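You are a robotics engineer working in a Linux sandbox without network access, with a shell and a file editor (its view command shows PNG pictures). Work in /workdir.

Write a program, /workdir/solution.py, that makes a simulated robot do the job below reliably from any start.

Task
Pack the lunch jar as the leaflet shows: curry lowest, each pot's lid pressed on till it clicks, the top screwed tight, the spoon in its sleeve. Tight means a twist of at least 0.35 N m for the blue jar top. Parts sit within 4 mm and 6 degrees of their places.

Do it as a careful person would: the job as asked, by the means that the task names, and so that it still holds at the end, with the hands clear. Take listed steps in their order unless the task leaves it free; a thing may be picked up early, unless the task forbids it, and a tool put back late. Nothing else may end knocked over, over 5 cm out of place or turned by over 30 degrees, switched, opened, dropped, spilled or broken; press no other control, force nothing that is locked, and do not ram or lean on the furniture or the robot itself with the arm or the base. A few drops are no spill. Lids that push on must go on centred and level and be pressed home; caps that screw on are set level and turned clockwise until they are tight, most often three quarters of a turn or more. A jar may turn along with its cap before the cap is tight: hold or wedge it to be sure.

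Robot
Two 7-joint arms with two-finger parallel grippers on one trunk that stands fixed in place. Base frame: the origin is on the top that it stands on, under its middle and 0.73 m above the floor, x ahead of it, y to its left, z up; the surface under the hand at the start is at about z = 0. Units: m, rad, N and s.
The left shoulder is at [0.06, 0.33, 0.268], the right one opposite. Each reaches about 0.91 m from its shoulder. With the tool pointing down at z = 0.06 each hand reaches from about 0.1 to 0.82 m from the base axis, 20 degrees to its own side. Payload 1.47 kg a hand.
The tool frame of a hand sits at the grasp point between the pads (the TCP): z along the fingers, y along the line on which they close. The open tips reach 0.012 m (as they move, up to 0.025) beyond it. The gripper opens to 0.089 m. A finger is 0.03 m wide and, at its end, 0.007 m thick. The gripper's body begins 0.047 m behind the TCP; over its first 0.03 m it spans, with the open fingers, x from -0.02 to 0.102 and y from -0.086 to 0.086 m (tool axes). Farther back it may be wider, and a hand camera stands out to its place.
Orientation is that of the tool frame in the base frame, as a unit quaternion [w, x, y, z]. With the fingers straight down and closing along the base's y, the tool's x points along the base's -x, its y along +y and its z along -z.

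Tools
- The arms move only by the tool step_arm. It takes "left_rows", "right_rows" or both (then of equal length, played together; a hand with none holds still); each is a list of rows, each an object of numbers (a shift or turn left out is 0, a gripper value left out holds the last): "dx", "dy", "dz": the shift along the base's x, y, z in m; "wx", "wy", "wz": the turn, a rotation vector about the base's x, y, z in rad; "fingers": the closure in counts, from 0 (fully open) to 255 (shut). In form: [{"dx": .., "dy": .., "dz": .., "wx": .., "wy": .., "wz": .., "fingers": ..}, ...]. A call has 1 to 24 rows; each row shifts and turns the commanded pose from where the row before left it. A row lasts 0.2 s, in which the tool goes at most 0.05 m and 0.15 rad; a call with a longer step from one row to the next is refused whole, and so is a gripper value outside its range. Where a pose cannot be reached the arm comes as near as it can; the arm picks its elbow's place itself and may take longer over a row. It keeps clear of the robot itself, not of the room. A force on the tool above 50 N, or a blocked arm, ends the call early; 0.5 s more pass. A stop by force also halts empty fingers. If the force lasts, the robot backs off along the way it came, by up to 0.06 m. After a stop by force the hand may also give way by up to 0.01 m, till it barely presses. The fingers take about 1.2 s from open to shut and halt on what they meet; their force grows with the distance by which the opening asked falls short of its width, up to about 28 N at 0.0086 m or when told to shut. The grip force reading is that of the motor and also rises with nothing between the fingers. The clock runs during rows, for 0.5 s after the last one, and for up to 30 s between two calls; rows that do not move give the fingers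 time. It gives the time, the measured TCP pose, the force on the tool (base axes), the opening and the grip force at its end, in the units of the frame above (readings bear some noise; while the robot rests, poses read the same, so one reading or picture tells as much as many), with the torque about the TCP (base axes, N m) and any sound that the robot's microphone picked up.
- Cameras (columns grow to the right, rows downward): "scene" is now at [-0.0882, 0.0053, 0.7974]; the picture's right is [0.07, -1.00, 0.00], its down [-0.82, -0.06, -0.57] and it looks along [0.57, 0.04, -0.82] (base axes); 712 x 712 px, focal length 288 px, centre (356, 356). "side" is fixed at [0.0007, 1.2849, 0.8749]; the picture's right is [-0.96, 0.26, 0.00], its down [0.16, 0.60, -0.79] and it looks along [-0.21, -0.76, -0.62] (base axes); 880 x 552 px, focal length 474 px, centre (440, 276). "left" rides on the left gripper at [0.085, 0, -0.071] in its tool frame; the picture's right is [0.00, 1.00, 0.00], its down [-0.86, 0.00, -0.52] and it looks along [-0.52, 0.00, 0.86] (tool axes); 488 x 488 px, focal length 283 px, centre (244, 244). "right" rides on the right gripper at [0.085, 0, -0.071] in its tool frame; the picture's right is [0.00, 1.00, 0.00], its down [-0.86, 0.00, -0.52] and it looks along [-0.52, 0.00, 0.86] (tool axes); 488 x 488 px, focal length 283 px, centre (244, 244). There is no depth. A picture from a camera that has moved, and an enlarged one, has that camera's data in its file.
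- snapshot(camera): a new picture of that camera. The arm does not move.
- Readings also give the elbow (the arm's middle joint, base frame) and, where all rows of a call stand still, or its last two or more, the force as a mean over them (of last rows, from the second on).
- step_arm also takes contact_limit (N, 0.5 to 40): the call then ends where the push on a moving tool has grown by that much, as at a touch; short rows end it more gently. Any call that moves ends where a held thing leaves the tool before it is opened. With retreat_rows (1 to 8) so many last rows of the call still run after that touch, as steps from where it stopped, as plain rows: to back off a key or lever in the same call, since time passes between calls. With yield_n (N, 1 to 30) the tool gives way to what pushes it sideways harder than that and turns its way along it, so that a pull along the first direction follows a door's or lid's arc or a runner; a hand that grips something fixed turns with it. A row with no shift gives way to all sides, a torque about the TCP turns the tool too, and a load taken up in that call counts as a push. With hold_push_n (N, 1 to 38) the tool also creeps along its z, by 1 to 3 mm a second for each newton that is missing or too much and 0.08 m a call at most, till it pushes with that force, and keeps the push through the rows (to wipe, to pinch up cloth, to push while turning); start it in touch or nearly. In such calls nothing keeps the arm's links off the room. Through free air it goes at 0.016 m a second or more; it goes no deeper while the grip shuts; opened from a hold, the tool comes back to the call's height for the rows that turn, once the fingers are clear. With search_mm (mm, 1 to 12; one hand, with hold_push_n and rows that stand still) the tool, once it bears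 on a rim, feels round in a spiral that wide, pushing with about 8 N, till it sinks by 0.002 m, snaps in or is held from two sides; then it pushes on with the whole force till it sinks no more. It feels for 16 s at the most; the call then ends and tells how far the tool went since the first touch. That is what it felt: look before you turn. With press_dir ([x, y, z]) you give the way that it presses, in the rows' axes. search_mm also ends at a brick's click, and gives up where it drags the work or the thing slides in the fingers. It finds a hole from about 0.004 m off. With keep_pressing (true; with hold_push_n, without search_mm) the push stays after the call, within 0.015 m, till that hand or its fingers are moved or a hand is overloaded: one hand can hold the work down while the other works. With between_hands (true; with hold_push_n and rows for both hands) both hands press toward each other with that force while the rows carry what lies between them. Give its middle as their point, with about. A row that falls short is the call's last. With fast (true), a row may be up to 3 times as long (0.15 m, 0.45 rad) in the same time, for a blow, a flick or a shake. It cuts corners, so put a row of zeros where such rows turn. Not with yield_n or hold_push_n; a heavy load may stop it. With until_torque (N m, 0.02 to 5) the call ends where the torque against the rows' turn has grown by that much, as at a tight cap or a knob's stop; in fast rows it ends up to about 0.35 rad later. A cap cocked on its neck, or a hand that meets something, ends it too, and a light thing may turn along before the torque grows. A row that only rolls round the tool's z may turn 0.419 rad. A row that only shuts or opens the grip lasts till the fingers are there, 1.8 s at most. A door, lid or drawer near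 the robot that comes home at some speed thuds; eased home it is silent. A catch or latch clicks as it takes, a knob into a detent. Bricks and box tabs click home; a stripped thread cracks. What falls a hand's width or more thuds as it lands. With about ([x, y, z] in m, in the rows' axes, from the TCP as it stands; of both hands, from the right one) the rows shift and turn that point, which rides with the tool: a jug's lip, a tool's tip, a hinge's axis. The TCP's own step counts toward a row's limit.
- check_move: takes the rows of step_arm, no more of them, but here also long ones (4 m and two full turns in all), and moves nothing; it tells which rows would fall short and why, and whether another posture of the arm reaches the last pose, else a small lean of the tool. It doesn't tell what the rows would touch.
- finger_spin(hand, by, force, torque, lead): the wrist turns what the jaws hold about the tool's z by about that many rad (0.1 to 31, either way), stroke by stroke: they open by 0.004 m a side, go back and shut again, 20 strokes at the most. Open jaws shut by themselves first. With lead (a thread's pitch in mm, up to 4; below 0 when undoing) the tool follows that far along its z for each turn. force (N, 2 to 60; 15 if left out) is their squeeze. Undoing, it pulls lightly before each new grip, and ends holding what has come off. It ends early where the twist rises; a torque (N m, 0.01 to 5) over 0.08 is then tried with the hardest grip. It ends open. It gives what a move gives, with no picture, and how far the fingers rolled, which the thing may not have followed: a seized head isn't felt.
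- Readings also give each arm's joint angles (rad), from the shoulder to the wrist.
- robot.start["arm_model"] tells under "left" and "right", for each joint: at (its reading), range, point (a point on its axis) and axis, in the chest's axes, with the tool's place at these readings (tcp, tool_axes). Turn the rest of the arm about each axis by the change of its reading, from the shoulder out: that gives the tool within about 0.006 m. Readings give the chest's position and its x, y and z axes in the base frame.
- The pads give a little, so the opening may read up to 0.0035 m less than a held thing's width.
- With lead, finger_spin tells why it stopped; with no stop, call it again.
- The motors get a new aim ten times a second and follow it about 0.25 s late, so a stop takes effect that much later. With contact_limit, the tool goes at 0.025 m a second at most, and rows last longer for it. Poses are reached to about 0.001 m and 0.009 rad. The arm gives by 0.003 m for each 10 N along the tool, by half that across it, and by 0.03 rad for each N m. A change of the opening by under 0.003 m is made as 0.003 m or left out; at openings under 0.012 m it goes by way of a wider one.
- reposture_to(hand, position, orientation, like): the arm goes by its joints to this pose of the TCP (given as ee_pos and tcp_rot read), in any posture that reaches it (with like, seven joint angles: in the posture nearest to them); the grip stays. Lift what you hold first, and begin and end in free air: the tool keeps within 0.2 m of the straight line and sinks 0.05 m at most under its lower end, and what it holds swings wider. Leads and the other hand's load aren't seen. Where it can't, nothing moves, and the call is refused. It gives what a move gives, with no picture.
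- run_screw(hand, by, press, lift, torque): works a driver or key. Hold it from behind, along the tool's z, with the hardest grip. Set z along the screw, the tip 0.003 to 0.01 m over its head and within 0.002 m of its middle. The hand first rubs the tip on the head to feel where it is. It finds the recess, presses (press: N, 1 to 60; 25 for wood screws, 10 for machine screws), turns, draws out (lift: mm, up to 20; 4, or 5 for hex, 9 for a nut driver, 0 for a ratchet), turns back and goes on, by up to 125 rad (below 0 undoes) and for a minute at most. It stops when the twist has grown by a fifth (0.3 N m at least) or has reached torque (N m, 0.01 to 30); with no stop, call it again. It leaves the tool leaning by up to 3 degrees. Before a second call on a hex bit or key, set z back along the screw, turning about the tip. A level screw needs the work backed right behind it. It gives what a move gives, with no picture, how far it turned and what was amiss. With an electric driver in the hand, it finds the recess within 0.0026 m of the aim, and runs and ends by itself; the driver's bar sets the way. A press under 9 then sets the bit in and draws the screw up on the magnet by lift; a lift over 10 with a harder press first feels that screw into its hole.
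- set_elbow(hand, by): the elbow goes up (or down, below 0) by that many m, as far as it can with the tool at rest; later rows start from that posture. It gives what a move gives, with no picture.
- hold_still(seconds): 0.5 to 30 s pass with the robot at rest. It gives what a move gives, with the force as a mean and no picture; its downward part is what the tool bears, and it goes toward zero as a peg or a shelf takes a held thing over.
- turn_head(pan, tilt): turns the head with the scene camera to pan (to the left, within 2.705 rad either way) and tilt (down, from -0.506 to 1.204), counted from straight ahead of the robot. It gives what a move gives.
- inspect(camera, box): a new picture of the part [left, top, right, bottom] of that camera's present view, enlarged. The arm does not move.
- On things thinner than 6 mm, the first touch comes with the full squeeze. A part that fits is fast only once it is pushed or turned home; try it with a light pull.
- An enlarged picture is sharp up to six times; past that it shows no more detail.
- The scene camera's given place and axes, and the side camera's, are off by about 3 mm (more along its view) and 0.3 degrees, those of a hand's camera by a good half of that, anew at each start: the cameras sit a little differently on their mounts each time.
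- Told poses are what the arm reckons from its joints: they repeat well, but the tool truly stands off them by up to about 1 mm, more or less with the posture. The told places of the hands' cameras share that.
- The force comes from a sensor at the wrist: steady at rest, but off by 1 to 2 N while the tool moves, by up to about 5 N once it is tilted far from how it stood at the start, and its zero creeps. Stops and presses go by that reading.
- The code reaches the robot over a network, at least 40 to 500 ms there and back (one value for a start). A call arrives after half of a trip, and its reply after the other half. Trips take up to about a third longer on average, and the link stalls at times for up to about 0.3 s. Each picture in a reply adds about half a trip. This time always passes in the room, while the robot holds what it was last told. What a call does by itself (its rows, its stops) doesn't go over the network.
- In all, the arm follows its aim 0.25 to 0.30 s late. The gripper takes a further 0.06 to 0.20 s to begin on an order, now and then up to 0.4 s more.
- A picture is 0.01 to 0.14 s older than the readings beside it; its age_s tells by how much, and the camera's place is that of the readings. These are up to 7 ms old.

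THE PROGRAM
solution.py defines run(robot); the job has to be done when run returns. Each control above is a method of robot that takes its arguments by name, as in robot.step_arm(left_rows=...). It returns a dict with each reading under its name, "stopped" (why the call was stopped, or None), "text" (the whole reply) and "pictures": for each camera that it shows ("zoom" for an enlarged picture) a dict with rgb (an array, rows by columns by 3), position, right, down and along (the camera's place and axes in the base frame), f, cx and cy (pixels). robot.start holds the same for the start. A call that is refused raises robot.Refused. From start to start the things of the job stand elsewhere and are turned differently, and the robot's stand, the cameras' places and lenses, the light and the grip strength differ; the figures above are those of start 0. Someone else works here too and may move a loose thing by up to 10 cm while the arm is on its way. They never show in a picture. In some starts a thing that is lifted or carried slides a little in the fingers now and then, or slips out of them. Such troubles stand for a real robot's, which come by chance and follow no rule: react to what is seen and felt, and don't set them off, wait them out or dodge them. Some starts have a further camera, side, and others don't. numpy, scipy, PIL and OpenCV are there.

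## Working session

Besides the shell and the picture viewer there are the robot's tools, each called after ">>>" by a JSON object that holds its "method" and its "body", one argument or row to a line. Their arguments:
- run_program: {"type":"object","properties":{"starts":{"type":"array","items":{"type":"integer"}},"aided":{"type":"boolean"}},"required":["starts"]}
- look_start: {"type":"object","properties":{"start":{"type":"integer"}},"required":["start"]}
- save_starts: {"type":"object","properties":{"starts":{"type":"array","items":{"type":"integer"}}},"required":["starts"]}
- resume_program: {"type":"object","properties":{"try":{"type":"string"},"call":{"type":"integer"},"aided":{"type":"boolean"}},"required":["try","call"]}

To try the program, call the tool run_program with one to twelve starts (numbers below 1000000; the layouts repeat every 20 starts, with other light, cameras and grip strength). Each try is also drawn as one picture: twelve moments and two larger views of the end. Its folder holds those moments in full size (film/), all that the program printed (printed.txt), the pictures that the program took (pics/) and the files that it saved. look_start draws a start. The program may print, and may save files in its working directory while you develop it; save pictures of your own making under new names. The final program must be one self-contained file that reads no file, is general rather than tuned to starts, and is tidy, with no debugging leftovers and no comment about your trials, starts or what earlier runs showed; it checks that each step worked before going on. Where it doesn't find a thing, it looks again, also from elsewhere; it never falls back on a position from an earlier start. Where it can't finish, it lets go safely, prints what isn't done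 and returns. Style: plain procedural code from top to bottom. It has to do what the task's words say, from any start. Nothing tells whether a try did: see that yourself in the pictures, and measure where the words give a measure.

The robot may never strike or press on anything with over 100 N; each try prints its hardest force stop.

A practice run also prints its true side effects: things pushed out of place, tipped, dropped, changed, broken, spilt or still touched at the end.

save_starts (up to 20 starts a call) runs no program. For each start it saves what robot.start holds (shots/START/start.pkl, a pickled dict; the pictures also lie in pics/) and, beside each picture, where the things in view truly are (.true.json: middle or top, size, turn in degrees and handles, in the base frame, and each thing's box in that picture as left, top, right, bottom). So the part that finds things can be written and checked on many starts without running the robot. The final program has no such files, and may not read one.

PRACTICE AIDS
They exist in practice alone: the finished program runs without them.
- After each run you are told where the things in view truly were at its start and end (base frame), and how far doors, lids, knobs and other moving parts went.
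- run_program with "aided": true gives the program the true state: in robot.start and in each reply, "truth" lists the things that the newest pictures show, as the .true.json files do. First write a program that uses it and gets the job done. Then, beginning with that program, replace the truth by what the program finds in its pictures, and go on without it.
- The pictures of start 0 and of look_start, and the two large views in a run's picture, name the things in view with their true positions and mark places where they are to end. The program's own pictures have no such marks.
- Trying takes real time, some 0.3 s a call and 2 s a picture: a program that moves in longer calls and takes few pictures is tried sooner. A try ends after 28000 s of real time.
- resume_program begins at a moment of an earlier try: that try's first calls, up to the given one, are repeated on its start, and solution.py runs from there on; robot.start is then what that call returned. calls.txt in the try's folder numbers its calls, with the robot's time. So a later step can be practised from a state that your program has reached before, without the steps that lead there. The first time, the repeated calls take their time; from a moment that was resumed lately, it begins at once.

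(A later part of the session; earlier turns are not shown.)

>>> {"method": "run_program", "body": {
  "starts": [105,106,107,108,116,117,118,119],
  "aided": true
}}

```text
start 105: the program ran to its end; ended at 484 s after 276 calls; force stops 0; side effects: none; picture: runs/034_start105/film.png
truly, at the start (base frame, m): lunch jar middle [0.315, -0.057, 0.064], turned -90.0 degrees; yellow curry pot middle [0.285, 0.075, 0.032], turned -90.0 degrees; green rice pot middle [0.448, -0.055, 0.03], turned -158.0 degrees; red relish pot middle [0.285, -0.195, 0.025], turned -90.0 degrees; lunch spoon middle [0.415, -0.314, 0.076], turned -90.0 degrees; yellow pot lid middle [0.319, 0.247, 0.019], turned -19.0 degrees; green pot lid middle [0.444, 0.274, 0.019], turned 91.0 degrees; red pot lid middle [0.306, -0.352, 0.019], turned -147.0 degrees; blue jar top middle [0.415, -0.195, 0.039], turned -90.0 degrees; beech board middle [0.35, -0.05, 0.021], turned -90.0 degrees; hand mill leaflet middle [0.627, -0.27, 0.133], turned -90.0 degrees; lunch jar leaflet middle [0.627, 0.214, 0.133], turned -92.0 degrees
truly, at the end (base frame, m): lunch jar middle [0.315, -0.054, 0.064], turned -93.0 degrees; yellow curry pot middle [0.315, -0.046, 0.04], turned -94.0 degrees; green rice pot middle [0.315, -0.047, 0.082], turned 138.0 degrees; red relish pot middle [0.315, -0.046, 0.118], turned -92.0 degrees; lunch spoon middle [0.311, -0.105, 0.088], turned -93.0 degrees; yellow pot lid middle [0.315, -0.046, 0.057], turned 87.0 degrees; green pot lid middle [0.314, -0.046, 0.098], turned -93.0 degrees; red pot lid middle [0.315, -0.046, 0.128], turned -93.0 degrees; blue jar top middle [0.315, -0.047, 0.131], turned -61.0 degrees

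start 106: the program ran to its end; ended at 484 s after 274 calls; force stops 0; side effects: none; picture: runs/034_start106/film.png
truly, at the start (base frame, m): lunch jar middle [0.312, -0.067, 0.064], turned -91.0 degrees; yellow curry pot middle [0.283, 0.065, 0.032], turned -91.0 degrees; green rice pot middle [0.445, 0.105, 0.03], turned -15.0 degrees; red relish pot middle [0.28, -0.205, 0.025], turned -91.0 degrees; lunch spoon middle [0.409, -0.325, 0.076], turned -91.0 degrees; yellow pot lid middle [0.247, 0.183, 0.019], turned -158.0 degrees; green pot lid middle [0.413, 0.23, 0.019], turned 87.0 degrees; red pot lid middle [0.326, -0.369, 0.019], turned -173.0 degrees; blue jar top middle [0.453, -0.122, 0.039], turned -87.0 degrees; hand mill leaflet middle [0.627, -0.27, 0.133], turned -90.0 degrees; beech board middle [0.347, -0.06, 0.021], turned -91.0 degrees; lunch jar leaflet middle [0.627, 0.215, 0.133], turned -90.0 degrees
truly, at the end (base frame, m): lunch jar middle [0.312, -0.063, 0.064], turned -94.0 degrees; yellow curry pot middle [0.313, -0.056, 0.04], turned -94.0 degrees; green rice pot middle [0.312, -0.056, 0.082], turned -169.0 degrees; red relish pot middle [0.312, -0.056, 0.117], turned -64.0 degrees; lunch spoon middle [0.308, -0.115, 0.088], turned -94.0 degrees; yellow pot lid middle [0.313, -0.056, 0.057], turned -94.0 degrees; green pot lid middle [0.312, -0.056, 0.097], turned -94.0 degrees; red pot lid middle [0.312, -0.056, 0.127], turned -94.0 degrees; blue jar top middle [0.312, -0.056, 0.131], turned -75.0 degrees

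start 107: the program ran to its end; ended at 564 s after 269 calls; force stops 0; side effects: none; picture: runs/034_start107/film.png
truly, at the start (base frame, m): lunch jar middle [0.315, -0.057, 0.064], turned -90.0 degrees; yellow curry pot middle [0.285, 0.075, 0.032], turned -90.0 degrees; green rice pot middle [0.441, 0.071, 0.03], turned -90.0 degrees; red relish pot middle [0.285, -0.195, 0.025], turned -90.0 degrees; lunch spoon middle [0.415, -0.314, 0.076], turned -90.0 degrees; yellow pot lid middle [0.278, 0.263, 0.019], turned -35.0 degrees; green pot lid middle [0.436, 0.261, 0.019], turned -164.0 degrees; red pot lid middle [0.294, -0.365, 0.019], turned 39.0 degrees; blue jar top middle [0.439, -0.216, 0.039], turned 70.0 degrees; lunch jar leaflet middle [0.606, 0.204, 0.133], turned -89.0 degrees; beech board middle [0.35, -0.05, 0.021], turned -90.0 degrees; hand mill leaflet middle [0.627, -0.27, 0.133], turned -90.0 degrees
truly, at the end (base frame, m): lunch jar middle [0.316, -0.056, 0.064], turned -92.0 degrees; yellow curry pot middle [0.316, -0.048, 0.04], turned -91.0 degrees; green rice pot middle [0.316, -0.049, 0.082], turned -2.0 degrees; red relish pot middle [0.316, -0.049, 0.117], turned -92.0 degrees; lunch spoon middle [0.314, -0.109, 0.088], turned -92.0 degrees; yellow pot lid middle [0.316, -0.048, 0.057], turned 89.0 degrees; green pot lid middle [0.316, -0.049, 0.097], turned -92.0 degrees; red pot lid middle [0.316, -0.049, 0.127], turned 88.0 degrees; blue jar top middle [0.316, -0.049, 0.131], turned 102.0 degrees

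start 108: the program ran to its end; ended at 436 s after 265 calls; force stops 0; side effects: none; picture: runs/034_start108/film.png
truly, at the start (base frame, m): lunch jar middle [0.315, -0.007, 0.064], turned -90.0 degrees; yellow curry pot middle [0.285, 0.125, 0.032], turned -90.0 degrees; green rice pot middle [0.451, 0.082, 0.03], turned -156.0 degrees; red relish pot middle [0.289, -0.168, 0.025], turned 164.0 degrees; lunch spoon middle [0.415, -0.264, 0.076], turned -90.0 degrees; yellow pot lid middle [0.278, 0.265, 0.019], turned -100.0 degrees; green pot lid middle [0.457, 0.286, 0.019], turned 162.0 degrees; red pot lid middle [0.26, -0.293, 0.019], turned -81.0 degrees; blue jar top middle [0.45, -0.064, 0.039], turned 93.0 degrees; beech board middle [0.35, 0.0, 0.021], turned -90.0 degrees; hand mill leaflet middle [0.627, -0.22, 0.133], turned -90.0 degrees; lunch jar leaflet middle [0.627, 0.22, 0.133], turned -90.0 degrees
truly, at the end (base frame, m): lunch jar middle [0.315, -0.005, 0.064], turned -92.0 degrees; yellow curry pot middle [0.315, 0.002, 0.04], turned -92.0 degrees; green rice pot middle [0.316, 0.001, 0.082], turned 172.0 degrees; red relish pot middle [0.316, 0.002, 0.117], turned 163.0 degrees; lunch spoon middle [0.314, -0.058, 0.088], turned -89.0 degrees; yellow pot lid middle [0.315, 0.002, 0.057], turned -92.0 degrees; green pot lid middle [0.316, 0.001, 0.097], turned 88.0 degrees; red pot lid middle [0.316, 0.002, 0.127], turned -92.0 degrees; blue jar top middle [0.315, 0.002, 0.131], turned 121.0 degrees

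start 116: the program ran to its end; ended at 500 s after 271 calls; force stops 0; side effects: none; picture: runs/034_start116/film.png
truly, at the start (base frame, m): lunch jar middle [0.315, 0.043, 0.064], turned -90.0 degrees; yellow curry pot middle [0.285, 0.175, 0.032], turned -90.0 degrees; green rice pot middle [0.457, 0.092, 0.03], turned 160.0 degrees; red relish pot middle [0.285, -0.095, 0.025], turned -90.0 degrees; lunch spoon middle [0.415, -0.214, 0.076], turned -90.0 degrees; yellow pot lid middle [0.281, 0.357, 0.019], turned -150.0 degrees; green pot lid middle [0.439, 0.292, 0.019], turned 147.0 degrees; red pot lid middle [0.236, -0.24, 0.019], turned -91.0 degrees; blue jar top middle [0.428, -0.097, 0.039], turned 4.0 degrees; lunch jar leaflet middle [0.627, 0.27, 0.133], turned -90.0 degrees; beech board middle [0.35, 0.05, 0.021], turned -90.0 degrees; hand mill leaflet middle [0.627, -0.17, 0.133], turned -90.0 degrees
truly, at the end (base frame, m): lunch jar middle [0.314, 0.047, 0.064], turned -95.0 degrees; yellow curry pot middle [0.315, 0.055, 0.04], turned -95.0 degrees; green rice pot middle [0.316, 0.054, 0.082], turned 125.0 degrees; red relish pot middle [0.315, 0.055, 0.118], turned -95.0 degrees; lunch spoon middle [0.309, -0.006, 0.088], turned -95.0 degrees; yellow pot lid middle [0.315, 0.055, 0.057], turned -95.0 degrees; green pot lid middle [0.316, 0.054, 0.098], turned 85.0 degrees; red pot lid middle [0.315, 0.055, 0.128], turned -95.0 degrees; blue jar top middle [0.315, 0.054, 0.131], turned 28.0 degrees

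start 117: the program ran to its end; ended at 536 s after 274 calls; force stops 0; side effects: none; picture: runs/034_start117/film.png
truly, at the start (base frame, m): lunch jar middle [0.264, 0.035, 0.064], turned -90.0 degrees; yellow curry pot middle [0.233, 0.167, 0.032], turned -90.0 degrees; green rice pot middle [0.409, 0.135, 0.03], turned -104.0 degrees; red relish pot middle [0.234, -0.103, 0.025], turned -90.0 degrees; lunch spoon middle [0.365, -0.221, 0.076], turned -90.0 degrees; yellow pot lid middle [0.234, 0.311, 0.019], turned -93.0 degrees; green pot lid middle [0.397, 0.314, 0.019], turned 5.0 degrees; red pot lid middle [0.187, -0.245, 0.019], turned 132.0 degrees; blue jar top middle [0.364, -0.102, 0.039], turned -90.0 degrees; lunch jar leaflet middle [0.577, 0.27, 0.133], turned -90.0 degrees; hand mill leaflet middle [0.577, -0.17, 0.133], turned -90.0 degrees; beech board middle [0.298, 0.043, 0.021], turned -90.0 degrees
truly, at the end (base frame, m): lunch jar middle [0.264, 0.037, 0.064], turned -88.0 degrees; yellow curry pot middle [0.264, 0.044, 0.04], turned -89.0 degrees; green rice pot middle [0.264, 0.044, 0.082], turned 110.0 degrees; red relish pot middle [0.264, 0.045, 0.117], turned -89.0 degrees; lunch spoon middle [0.266, -0.016, 0.088], turned -93.0 degrees; yellow pot lid middle [0.264, 0.044, 0.057], turned -89.0 degrees; green pot lid middle [0.264, 0.044, 0.097], turned -89.0 degrees; red pot lid middle [0.264, 0.045, 0.128], turned 91.0 degrees; blue jar top middle [0.264, 0.044, 0.131], turned -56.0 degrees

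start 118: the program ran to its end; ended at 455 s after 283 calls; force stops 0; side effects: none; picture: runs/034_start118/film.png
truly, at the start (base frame, m): lunch jar middle [0.265, -0.057, 0.064], turned -90.0 degrees; yellow curry pot middle [0.235, 0.075, 0.032], turned -90.0 degrees; green rice pot middle [0.365, 0.075, 0.03], turned -90.0 degrees; red relish pot middle [0.235, -0.195, 0.025], turned -90.0 degrees; lunch spoon middle [0.365, -0.314, 0.076], turned -90.0 degrees; yellow pot lid middle [0.261, 0.262, 0.019], turned 172.0 degrees; green pot lid middle [0.41, 0.266, 0.019], turned -12.0 degrees; red pot lid middle [0.235, -0.318, 0.019], turned -90.0 degrees; blue jar top middle [0.366, -0.223, 0.039], turned 21.0 degrees; lunch jar leaflet middle [0.577, 0.17, 0.133], turned -90.0 degrees; beech board middle [0.3, -0.05, 0.021], turned -90.0 degrees; hand mill leaflet middle [0.577, -0.27, 0.133], turned -90.0 degrees
truly, at the end (base frame, m): lunch jar middle [0.266, -0.056, 0.064], turned -91.0 degrees; yellow curry pot middle [0.266, -0.048, 0.04], turned -90.0 degrees; green rice pot middle [0.266, -0.048, 0.082], turned -151.0 degrees; red relish pot middle [0.266, -0.049, 0.117], turned -91.0 degrees; lunch spoon middle [0.266, -0.109, 0.088], turned -93.0 degrees; yellow pot lid middle [0.266, -0.048, 0.057], turned -91.0 degrees; green pot lid middle [0.266, -0.048, 0.097], turned -91.0 degrees; red pot lid middle [0.266, -0.049, 0.127], turned -91.0 degrees; blue jar top middle [0.266, -0.049, 0.131], turned 57.0 degrees
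Trouble: the yellow lid is not where it was

start 119: the program ran to its end; ended at 535 s after 265 calls; force stops 0; side effects: none; picture: runs/034_start119/film.png
truly, at the start (base frame, m): lunch jar middle [0.315, -0.057, 0.064], turned -90.0 degrees; yellow curry pot middle [0.285, 0.075, 0.032], turned -90.0 degrees; green rice pot middle [0.45, 0.014, 0.03], turned -79.0 degrees; red relish pot middle [0.285, -0.195, 0.025], turned -90.0 degrees; lunch spoon middle [0.415, -0.314, 0.076], turned -90.0 degrees; yellow pot lid middle [0.257, 0.237, 0.019], turned 167.0 degrees; green pot lid middle [0.425, 0.273, 0.019], turned -106.0 degrees; red pot lid middle [0.275, -0.366, 0.019], turned 127.0 degrees; blue jar top middle [0.46, -0.105, 0.039], turned -179.0 degrees; lunch jar leaflet middle [0.627, 0.17, 0.133], turned -90.0 degrees; beech board middle [0.35, -0.05, 0.021], turned -90.0 degrees; hand mill leaflet middle [0.627, -0.27, 0.133], turned -90.0 degrees
truly, at the end (base frame, m): lunch jar middle [0.317, -0.057, 0.064], turned -86.0 degrees; yellow curry pot middle [0.316, -0.05, 0.04], turned -87.0 degrees; green rice pot middle [0.316, -0.051, 0.082], turned -44.0 degrees; red relish pot middle [0.316, -0.05, 0.117], turned -86.0 degrees; lunch spoon middle [0.32, -0.111, 0.088], turned -86.0 degrees; yellow pot lid middle [0.316, -0.05, 0.057], turned -87.0 degrees; green pot lid middle [0.316, -0.051, 0.097], turned -87.0 degrees; red pot lid middle [0.316, -0.05, 0.127], turned 93.0 degrees; blue jar top middle [0.316, -0.05, 0.131], turned -139.0 degrees
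```

```bash
cd /workdir && wc -l src/*.py && cat src/a_head.py src/b_arm.py src/c_move.py
```

```text
   69 src/a_head.py
  231 src/b_arm.py
  135 src/c_move.py
  225 src/d_see.py
  215 src/e_look.py
  399 src/f_act.py
   48 src/g_run.py
   53 src/run_collect.py
   35 src/z_debug.py
 1410 total
"""Pack the lunch jar as its leaflet shows.

Each lid is taken by its bar, set into its pot and pressed till it clicks; the
pot is then carried into the jar by that bar (curry, rice, relish).  The top is
screwed on against the wrist's torque reading and the spoon goes in the sleeve.
Things are found with the head camera and measured with the hand cameras.
"""
import cv2
import numpy as np
from scipy.spatial.transform import Rotation

ORDER = ("yellow", "green", "red")   # curry, rice, relish
ROUND_THINGS = ("top", "jar", "green lid", "red lid", "yellow lid", "green pot", "red pot", "yellow pot")

# Sizes of the parts, in metres.
BOARD_TOP, BOARD_SIZE = 0.012, (0.26, 0.66)
LID_R, RECESS_R, BAR_WIDTH = 0.045, 0.0383, 0.014
LID_HEIGHT, FLANGE, RECESS_DEPTH = 0.014, 0.004, 0.011
POT_R, POT_INNER_R = 0.045, 0.0418
POT_HEIGHT = {"yellow": 0.040, "green": 0.036, "red": 0.026}
JAR_R, NECK_R, MOUTH_R = 0.052, 0.049, 0.047
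JAR_HEIGHT, JAR_SHOULDER, JAR_FLOOR = 0.104, 0.091, 0.008
TOP_R, TOP_SHOULDER, TOP_DISC, TOP_HEIGHT = 0.053, 0.033, 0.036, 0.053
KNOB_R, KNOB_SHOULDER = 0.024, 0.0505
TOP_START, TOP_SEAT, THREAD_PITCH = 0.100, 0.0925, 0.004   # the top's foot over the jar's: set on, and tight
SLEEVE_HEIGHT, SLEEVE_FOOT, SLEEVE_FLOOR = 0.065, 0.008, 0.012
SLEEVE_R, SLEEVE_WIDTH = 0.066, 0.022
SLOT_R, SLOT_WIDTH, SLOT_DEPTH = 0.060, 0.015, 0.005
SPOON_LENGTH, HANDLE_WIDTH, HANDLE_THICKNESS = 0.128, 0.014, 0.003
BOWL_WIDTH, BOWL_LENGTH, BOWL_DEPTH, BOWL_RIM = 0.034, 0.046, 0.007, 0.0025
STAND_SIZE, STAND_ON_BOARD = np.array([0.023, 0.036, 0.029]), np.array([0.065, -0.265, BOARD_TOP])
TIGHTENING = 0.55   # N m, well over the 0.35 that counts as tight
TROUBLES = 8       # so many are put up with before the job is given up

# How colour changes across an edge, as a step in the logarithms of red, green and blue.
BRIGHT, ANY = np.array([0.58, 0.58, 0.58]), np.zeros(3)
HUE = {"yellow": np.array([0.5, 0.7, -0.5]), "green": np.array([-0.4, 0.85, 0.0]), "red": np.array([0.7, -0.5, -0.4]),
       "blue": np.array([-0.7, 0.0, 0.7]), "wood": np.array([0.7, 0.0, -0.7]), "pale": np.array([-0.3, 0.1, 0.95])}
COLOUR_RANGE = {   # hue in degrees with its spread, least and most saturation
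    "yellow": (47, 14, 0.12, 1.0), "green": (105, 42, 0.2, 1.0), "red": (0, 16, 0.3, 1.0),
    "blue": (222, 30, 0.25, 1.0), "wood": (33, 13, 0.33, 0.8)}
TABLE = ((0.08, -0.56), (0.62, 0.62))   # the part of the table that is searched

# The robot.
HANDS = ("left", "right")
SIDE = {"left": 1.0, "right": -1.0}
FULL_OPENING, LID_OPENING, KNOB_OPENING, VIEW_OPENING = 0.0888, 0.028, 0.066, 0.05
TIP_REACH = 0.024        # how far the half-shut fingertips stand out from the TCP
SPOON_GRIP = np.array([BOWL_RIM - BOWL_DEPTH / 2, 0.0, SPOON_LENGTH - 0.01])   # the TCP on the spoon's bowl
DEEPEST_IN_JAR = 0.033   # how far the TCP can go under the jar's rim before the fingers' links meet it
FINGER = [(0.015, 0.0, TIP_REACH), (0.015, 0.008, TIP_REACH), (0.018, 0.0, -0.012), (0.018, 0.018, -0.012),
          (0.02, 0.0, -0.047), (0.02, 0.055, -0.047)]   # half width, way out from the pad, z
ELBOW_ROOM = {"left": 0.34, "right": 0.14}   # the right arm has a wall beside it
PARKED = np.array([0.0, -0.8, 0.0, 1.3, 0.0, 1.7])   # joint angles, but for the wrist's roll
UP = np.array([0.0, 0.0, 1.0])
X, Y, Z, ROLL, PITCH, YAW = np.eye(6)
FLIP = np.diag([1.0, -1.0, -1.0])
YAWS = np.arange(12) * np.pi / 6

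readings = {}     # the robot's latest readings
arms = {}         # each arm's model and its camera's mounting error
head_error = np.zeros(3)   # how far off the head camera sees things
world = {}        # where each thing was last seen: the middle of its foot, and its axes
held = {}         # what is in a hand, and how it sits in the tool's axes
resting_on = {}   # for each thing that has been put in its place, what it is in or on
fastened = set()  # the lids that have clicked, and the top once it is tight
lost = set(ROUND_THINGS)   # the things that have to be found anew
sounds = []       # what the microphone has picked up
tried = []        # the plans made so far, so that a second try comes from another side


# ---------------------------------------------------------------- geometry

def turn(rotvec):
    return Rotation.from_rotvec(rotvec).as_matrix()


def rotvec_of(matrix):
    return Rotation.from_matrix(matrix).as_rotvec()


def heading(yaw):
    return np.array([np.cos(yaw), np.sin(yaw), 0.0])


def yaw_of(axes):
    return float(np.arctan2(axes[1, 0], axes[0, 0]))


def tilt_of(axes):
    """Angle between a frame's z and the vertical, up or down."""
    return float(np.arccos(min(1.0, abs(axes[2, 2]))))


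def wrap(angle):
    return (angle + np.pi) % (2 * np.pi) - np.pi


def pointing_down(yaw):
    """Tool axes with the fingers down and the camera on the side given by yaw."""
    return turn(UP * yaw) @ FLIP


def at_height(point, z):
    return np.array([point[0], point[1], z])


def apart(a, b):
    return float(np.hypot(a[0] - b[0], a[1] - b[1]))


# ---------------------------------------------------------------- arm model and planning

def load_arms(start):
    chest = np.array(start["chest position"])
    for hand in HANDS:
        model = start["arm_model"][hand]
        axes = np.array(model["axis"])
        arms[hand] = {"at": np.array(model["at"]), "range": np.array(model["range"]),
                      "point": np.array(model["point"]) + chest, "tcp": np.array(model["tcp"]) + chest,
                      "axis": axes / np.linalg.norm(axes, axis=1, keepdims=True),
                      "tool": np.array(model["tool_axes"]).T, "lens error": np.zeros(3), "calibrated": False}


def chain(hand, joints):
    """TCP, tool axes, joint points and joint axes for each row of joint angles."""
    arm = arms[hand]
    rot, shift = np.tile(np.eye(3), (len(joints), 1, 1)), np.zeros((len(joints), 3))
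    points, axes = [], []
    for point, axis, angle in zip(arm["point"], arm["axis"], (joints - arm["at"]).T):
        points.append(rot @ point + shift)
        axes.append(rot @ axis)
        skew = np.cross(np.eye(3), axis)
        rot = rot @ (np.eye(3) + np.sin(angle)[:, None, None] * skew
                     + (1 - np.cos(angle))[:, None, None] * (skew @ skew))
        shift = points[-1] - rot @ point
    return rot @ arm["tcp"] + shift, rot @ arm["tool"], np.stack(points, 1), np.stack(axes, 1)


def converge(hand, joints, position, axes, steps, locked=None):
    """Least-motion inverse kinematics, the way the arm itself follows rows."""
    for _ in range(steps):
        tcp, tool, points, joint_axes = chain(hand, joints)
        jacobian = np.concatenate([np.cross(joint_axes, tcp[:, None] - points), 0.3 * joint_axes], 2)
        if locked is not None:
            jacobian[:, locked] = 0
        error = np.hstack([position - tcp, 0.15 * np.cross(tool, axes, axis=-2).sum(-1)])
        gram = jacobian.transpose(0, 2, 1) @ jacobian + 1e-5 * np.eye(6)
        change = (jacobian @ np.linalg.solve(gram, error[..., None]))[..., 0]
        joints = joints + change / np.maximum(1, np.abs(change).max(1, keepdims=True) / 0.4)
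    return joints, np.linalg.norm(error, axis=1) < 0.001


def postures(hand, position, axes):
    """Joint angles that give a pose, over the swing of the elbow."""
    arm = arms[hand]
    reach = position - arm["point"][0]
    joints = np.tile([0.0, -0.4, 0.0, 2.3, 0.0, 1.3, 0.0], (15, 1))
    joints[:, 2] = np.linspace(-1.4, 1.4, 15)
    for joint in (0, 6):
        tcp, tool, _, joint_axes = chain(hand, joints)
        now, wanted = (tcp - arm["point"][0], reach) if joint == 0 else (tool[:, :, 0], axes[:, 0])
        yaw = np.arctan2(wanted[1], wanted[0]) - np.arctan2(now[:, 1], now[:, 0])
        joints[:, joint] += wrap(yaw) * np.sign(joint_axes[:, joint, 2])
    joints, reached = converge(hand, joints, position, axes, 25, locked=2)
    return wrap(joints[reached] - arm["range"].mean(1)) + arm["range"].mean(1)


def cylinders_of(name):
    """A thing as upright cylinders: the middle of each one's top, from the thing's foot, and its radius."""
    colour, _, kind = name.rpartition(" ")
    return {"lid": [(UP * LID_HEIGHT, LID_R)], "pot": [(UP * POT_HEIGHT.get(colour, 0), POT_R)],
            "top": [(UP * TOP_DISC, TOP_R), (UP * TOP_HEIGHT, KNOB_R)],
            "jar": [(UP * JAR_HEIGHT, JAR_R), (np.array([SLOT_R, 0, SLEEVE_HEIGHT]), SLEEVE_WIDTH / 2)],
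            "spoon": [(UP * SPOON_LENGTH, BOWL_WIDTH / 2)], "board": []}[kind]


def base_of(name):
    """The thing at the bottom of the stack that a thing is part of."""
    return base_of(resting_on[name]) if name in resting_on else name


def is_held(name):
    return bool(held) and base_of(name) == base_of(held["name"])


def obstacles(target=None):
    """Upright cylinders (x, y, radius, top) for the head's post and the things, but for a target's stack."""
    found = [(0.0, 0.0, 0.06, 0.8), (0.05, 0.0, 0.045, 0.12)]
    for name, thing in world.items():
        if not is_held(name) and base_of(name) != base_of(target):
            for top, radius in cylinders_of(name):
                x, y, z = thing["position"] + thing["axes"] @ top
                found.append((x, y, radius, z))
    return np.array(found)


def stands_near(hand):
    """Upright cylinders for both arms' stands and for the inner side of the other arm's shoulder."""
    x, y, _ = arms[hand]["point"][0]
    return [(x, each, 0.078, 0.34) for each in (y, -y, SIDE[hand] * 0.028 - y)]


def away_from_stands(position):
    """The level direction that leads away from the nearer arm's stand."""
    stand = min((arms[hand]["point"][0] for hand in HANDS), key=lambda point: apart(point, position))
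    return at_height(position - stand, 0.0) / apart(stand, position)


def hand_points(opening):
    """Points on the outside of a hand, in tool axes."""
    half = opening / 2
    corners = [(0.015, half + 0.008, TIP_REACH), (0.015, half + 0.016, -0.005),
               (0.018, half + 0.042, -0.035), (0.04, 0.06, -0.05), (0.045, 0.045, -0.16),
               (0.06, 0.025, -0.09), (0.045, 0.045, -0.26)]
    points = [(sx * x, sy * y, z) for x, y, z in corners for sx in (-1, 1) for sy in (-1, 1)]
    points += [(x, y, z) for x in (0.07, 0.102) for y in (-0.02, 0.02) for z in (-0.055, -0.095)]
    return np.array(points)


def lid_seat(colour):
    """The height of a closed lid's foot over its pot's foot."""
    return POT_HEIGHT[colour] + FLANGE - LID_HEIGHT


def outline(name):
    """Points round the top and the foot of a thing, with the pot under a lid, from the thing's foot."""
    top, radius = cylinders_of(name)[0]
    rim = np.array([radius * heading(a) for a in np.linspace(0, 2 * np.pi, 16, endpoint=False)])
    foot = rim
    if name.endswith("lid"):
        foot = rim - UP * lid_seat(name.split()[0]) if name in resting_on else rim * POT_INNER_R / LID_R
    return np.vstack([rim + top, foot])


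def load_points():
    """The outline of what is held, in tool axes."""
    return held["position"] + outline(held["name"]) @ held["axes"].T


def clearance(points, cylinders):
    """Least distance from each set of points to the cylinders and to the leaflets behind the board."""
    radial = np.linalg.norm(points[..., None, :2] - cylinders[:, :2], axis=-1) - cylinders[:, 2]
    above = points[..., None, 2] - cylinders[:, 3]
    gap = np.where((radial > 0) & (above > 0), np.hypot(radial, above), np.maximum(radial, above)).min(-1)
    foot = world["board"]["back"] if "board" in world else np.inf
    slope = 0.87 * (foot - points[..., 0]) + 0.5 * points[..., 2]
    return np.minimum(gap, np.maximum(slope, points[..., 2] - 0.28)).min(-1)


def posture_cost(hand, joints, shape, cylinders):
    """How awkward each posture is; infinite where it is out of range or too near to something."""
    arm = arms[hand]
    tcp, tool, points, _ = chain(hand, joints)
    margin = np.minimum(joints - arm["range"][:, 0], arm["range"][:, 1] - joints)
    links = np.concatenate([points[:, 2:5], points[:, 3:4] + (points[:, 4:5] - points[:, 3:4])
                            * np.array([0.25, 0.5, 0.75])[:, None]], 1)
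    outboard = (SIDE[hand] * (links[..., 1] - arm["point"][0][1])).max(1) - ELBOW_ROOM[hand]
    to_head = np.linalg.norm(links[..., :2] - [-0.02, 0.0], axis=-1).min(1)
    room = clearance(tcp[:, None] + shape @ tool.transpose(0, 2, 1), cylinders)
    cost = (0.5 * joints[:, 2] ** 2 + 0.02 * joints[:, 6] ** 2 + 2 * np.maximum(0, 1 - margin / 0.3).sum(1)
            + 3 * np.maximum(0, 1 + outboard / 0.07) + 3 * np.maximum(0, 1 - (to_head - 0.1) / 0.08)
            + 4 * np.maximum(0, 1 - room / 0.03) + 3 * np.maximum(0, 1 - joints[:, 3] / 1.0))
    allowed = ((margin.min(1) > 0.04) & (outboard < 0) & (to_head > 0.1) & (links[..., 2].min(1) > 0.13)
               & (joints[:, 3] > 0.55) & (room > 0.004))
    return np.where(allowed, cost, np.inf)


def choose(options, opening, target, purpose):
    """The best plan among tool poses given as (hand, position, axes, extra cost); the target may be touched."""
    shape = np.vstack([hand_points(opening), load_points()]) if held else hand_points(opening)
    cylinders = {hand: np.vstack([obstacles(target), stands_near(hand)]) for hand in HANDS}
    best = {"cost": np.inf}
    for hand, position, axes, extra in sorted(options, key=lambda option: option[3]):
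        if extra > best["cost"]:
            break
        joints = postures(hand, position, axes)
        if len(joints) == 0:
            continue
        across = max(0.0, -SIDE[hand] * position[1] - 0.05)
        repeats = sum(1.5 + 3 * (np.abs(each["axes"] - axes).max() < 0.06) for each in tried
                      if purpose and (each["purpose"], each["hand"]) == (purpose, hand)
                      and apart(each["position"], position) < 0.02)
        costs = posture_cost(hand, joints, shape, cylinders[hand]) + extra + 10 * across + repeats
        posture = joints[np.argmin(costs)]
        cost = costs.min() + 0.1 * np.abs(posture - readings[hand + "_joint angles"]).sum()
        if cost < best["cost"]:
            best = {"purpose": purpose, "hand": hand, "position": position, "axes": axes, "joints": posture,
                    "shape": shape, "cost": cost}
    if not np.isfinite(best["cost"]):
        raise RuntimeError(f"no hand has room {purpose or 'to look'}")
    dbg("plan", purpose, best["hand"], round(best["cost"], 1), best["joints"].round(2), "tilt %.0f" % np.degrees(tilt_of(best["axes"])))  #D
    tried.append(best)
    return best


def rolled(goal, roll):
    """An upright plan with the wrist's roll set to an angle."""
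    joints = np.append(goal["joints"][:6], roll)
    return {**goal, "joints": joints, "axes": pointing_down(yaw_of(chain(goal["hand"], joints[None])[1][0]))}


# ---------------------------------------------------------------- moving

def call(robot, control, **arguments):
    """Use one of the robot's controls and keep the readings that it gives; a refused call is asked again."""
    for tries_left in (2, 1, 0):
        try:
            reply = getattr(robot, control)(**arguments)
            break
        except robot.Refused as refusal:
            dbg("REFUSED", control, refusal)  #D
            if not tries_left:
                raise RuntimeError(f"{control} was refused: {refusal}")
    reply["stopped"] = reply["stopped"] or next((key for key in reply if "out of reach" in key), None)
    readings.update(reply)
    sounds.append(str(reply.get("heard")))
    trace(control, arguments, reply)  #D
    check_grip()
    return reply


def tool_pose(hand):
    w, x, y, z = readings[hand + "_tcp_rot"]
    return np.array(readings[hand + "_ee_pos"]), Rotation.from_quat([x, y, z, w]).as_matrix()


def opening_of(hand):
    return readings[hand + "_gripper_width"]


def check_grip():
    """If the fingers have shut on nothing, the load has fallen somewhere under them."""
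    if held and opening_of(held["hand"]) < held["width"] - 0.004:
        name = held["name"]
        shift = tool_pose(held["hand"])[0] - world[name]["position"]
        shift_stack(name, at_height(shift, BOARD_TOP - world[base_of(name)]["position"][2]))
        held.clear()
        lost.add(name)
        raise RuntimeError(f"the {name} slipped from the fingers")


def step(robot, hand, rows, **options):
    return call(robot, "step_arm", **{hand + "_rows": rows}, **options)


def set_fingers(robot, hand, opening):
    """Open the fingers to a width; 0 shuts them with the full squeeze."""
    step(robot, hand, [{"fingers": round(255 * (1 - opening / FULL_OPENING))}])


def rows_for(shift, spin, pace):
    count = max(1, int(np.ceil(max(np.linalg.norm(shift) / pace, np.linalg.norm(spin) / 0.1))))
    keys = ("dx", "dy", "dz", "wx", "wy", "wz")
    return [dict(zip(keys, (np.concatenate([shift, spin]) / count).tolist()))] * count


def move_by(robot, hand, shift, spin=ANY, touch=None, pace=0.02):
    """Move in a straight line; with touch (N), stop at a contact.  True if it got there."""
    rows = rows_for(shift, spin, pace)
    for first in range(0, len(rows), 24):
        options = {"contact_limit": touch} if touch else {}
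        if step(robot, hand, rows[first:first + 24], **options)["stopped"]:
            return False
    return True


def move_to(robot, hand, position, axes=None, touch=None, pace=0.02):
    here, now = tool_pose(hand)
    spin = ANY if axes is None else rotvec_of(axes @ now.T)
    return move_by(robot, hand, position - here, spin, touch, pace)


def go_to(robot, hand, position, axes=None, touch=None):
    """Move in a straight line through what should be free air."""
    if not move_to(robot, hand, position, axes, touch):
        raise RuntimeError(f"the {hand} hand was stopped: {readings['stopped']}")


def rise_to(robot, hand, z):
    """Lift a hand to a height at least, going on after a stop, and round an arm's stand that is in the way."""
    for _ in range(5):
        here = tool_pose(hand)[0]
        if here[2] > z - 0.003 or move_to(robot, hand, at_height(here, z)):
            return
        if "out of reach" in readings["stopped"]:
            move_by(robot, hand, 0.015 * away_from_stands(here), touch=4)
    raise RuntimeError(f"the {hand} hand cannot rise: {readings['stopped']}")


def swing_to(robot, hand, position, axes, joints):
    """Go by the joints to a pose in a chosen posture."""
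    x, y, z, w = Rotation.from_matrix(axes).as_quat()
    reply = call(robot, "reposture_to", hand=hand, position=position.tolist(),
                 orientation=[w, x, y, z], like=joints.tolist())
    if reply["stopped"]:
        raise RuntimeError(f"the {hand} arm was stopped: {reply['stopped']}")


def followed(hand, joints, first, last, axes):
    """The postures that the arm takes as its tool moves along a straight line."""
    way = [np.array(joints)]
    for position in np.linspace(first, last, 9)[1:]:
        way.append(converge(hand, way[-1][None], position, axes, 3)[0][0])
    return np.array(way)


def travel(robot, goal, least, back=0.0):
    """Bring a hand over a planned pose, or back from there, at the lowest clear height from least up."""
    hand, axes = goal["hand"], goal["axes"]
    for other in HANDS:
        if other != hand:
            park(robot, other)
    here, now = tool_pose(hand)
    for z in np.arange(least, 0.42, 0.015):
        over = at_height(goal["position"], z)
        place = over - back * heading(yaw_of(axes))
        first = followed(hand, readings[hand + "_joint angles"], here, at_height(here, max(z, here[2])), now)[-1]
        last = followed(hand, followed(hand, goal["joints"], goal["position"], over, axes)[-1], over, place, axes)
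        tcp, tool, _, _ = chain(hand, np.vstack([np.linspace(first, last[-1], 30), last]))
        if clearance(tcp[:, None] + goal["shape"] @ tool.transpose(0, 2, 1), obstacles()).min() > 0.018:
            break
    else:
        raise RuntimeError(f"the {hand} hand has no clear way")
    rise_to(robot, hand, z)
    swing_to(robot, hand, place, axes, last[-1])


def park(robot, hand):
    """Draw an arm up and back, out of the other's way and of the head camera's view."""
    joints = np.append(PARKED, np.clip(readings[hand + "_joint angles"][6], -2.0, 2.0))
    tcp, tool, _, _ = chain(hand, joints[None])
    if np.linalg.norm(tool_pose(hand)[0] - tcp[0]) > 0.02:
        rise_to(robot, hand, 0.26)
        swing_to(robot, hand, tcp[0], tool[0], joints)
```

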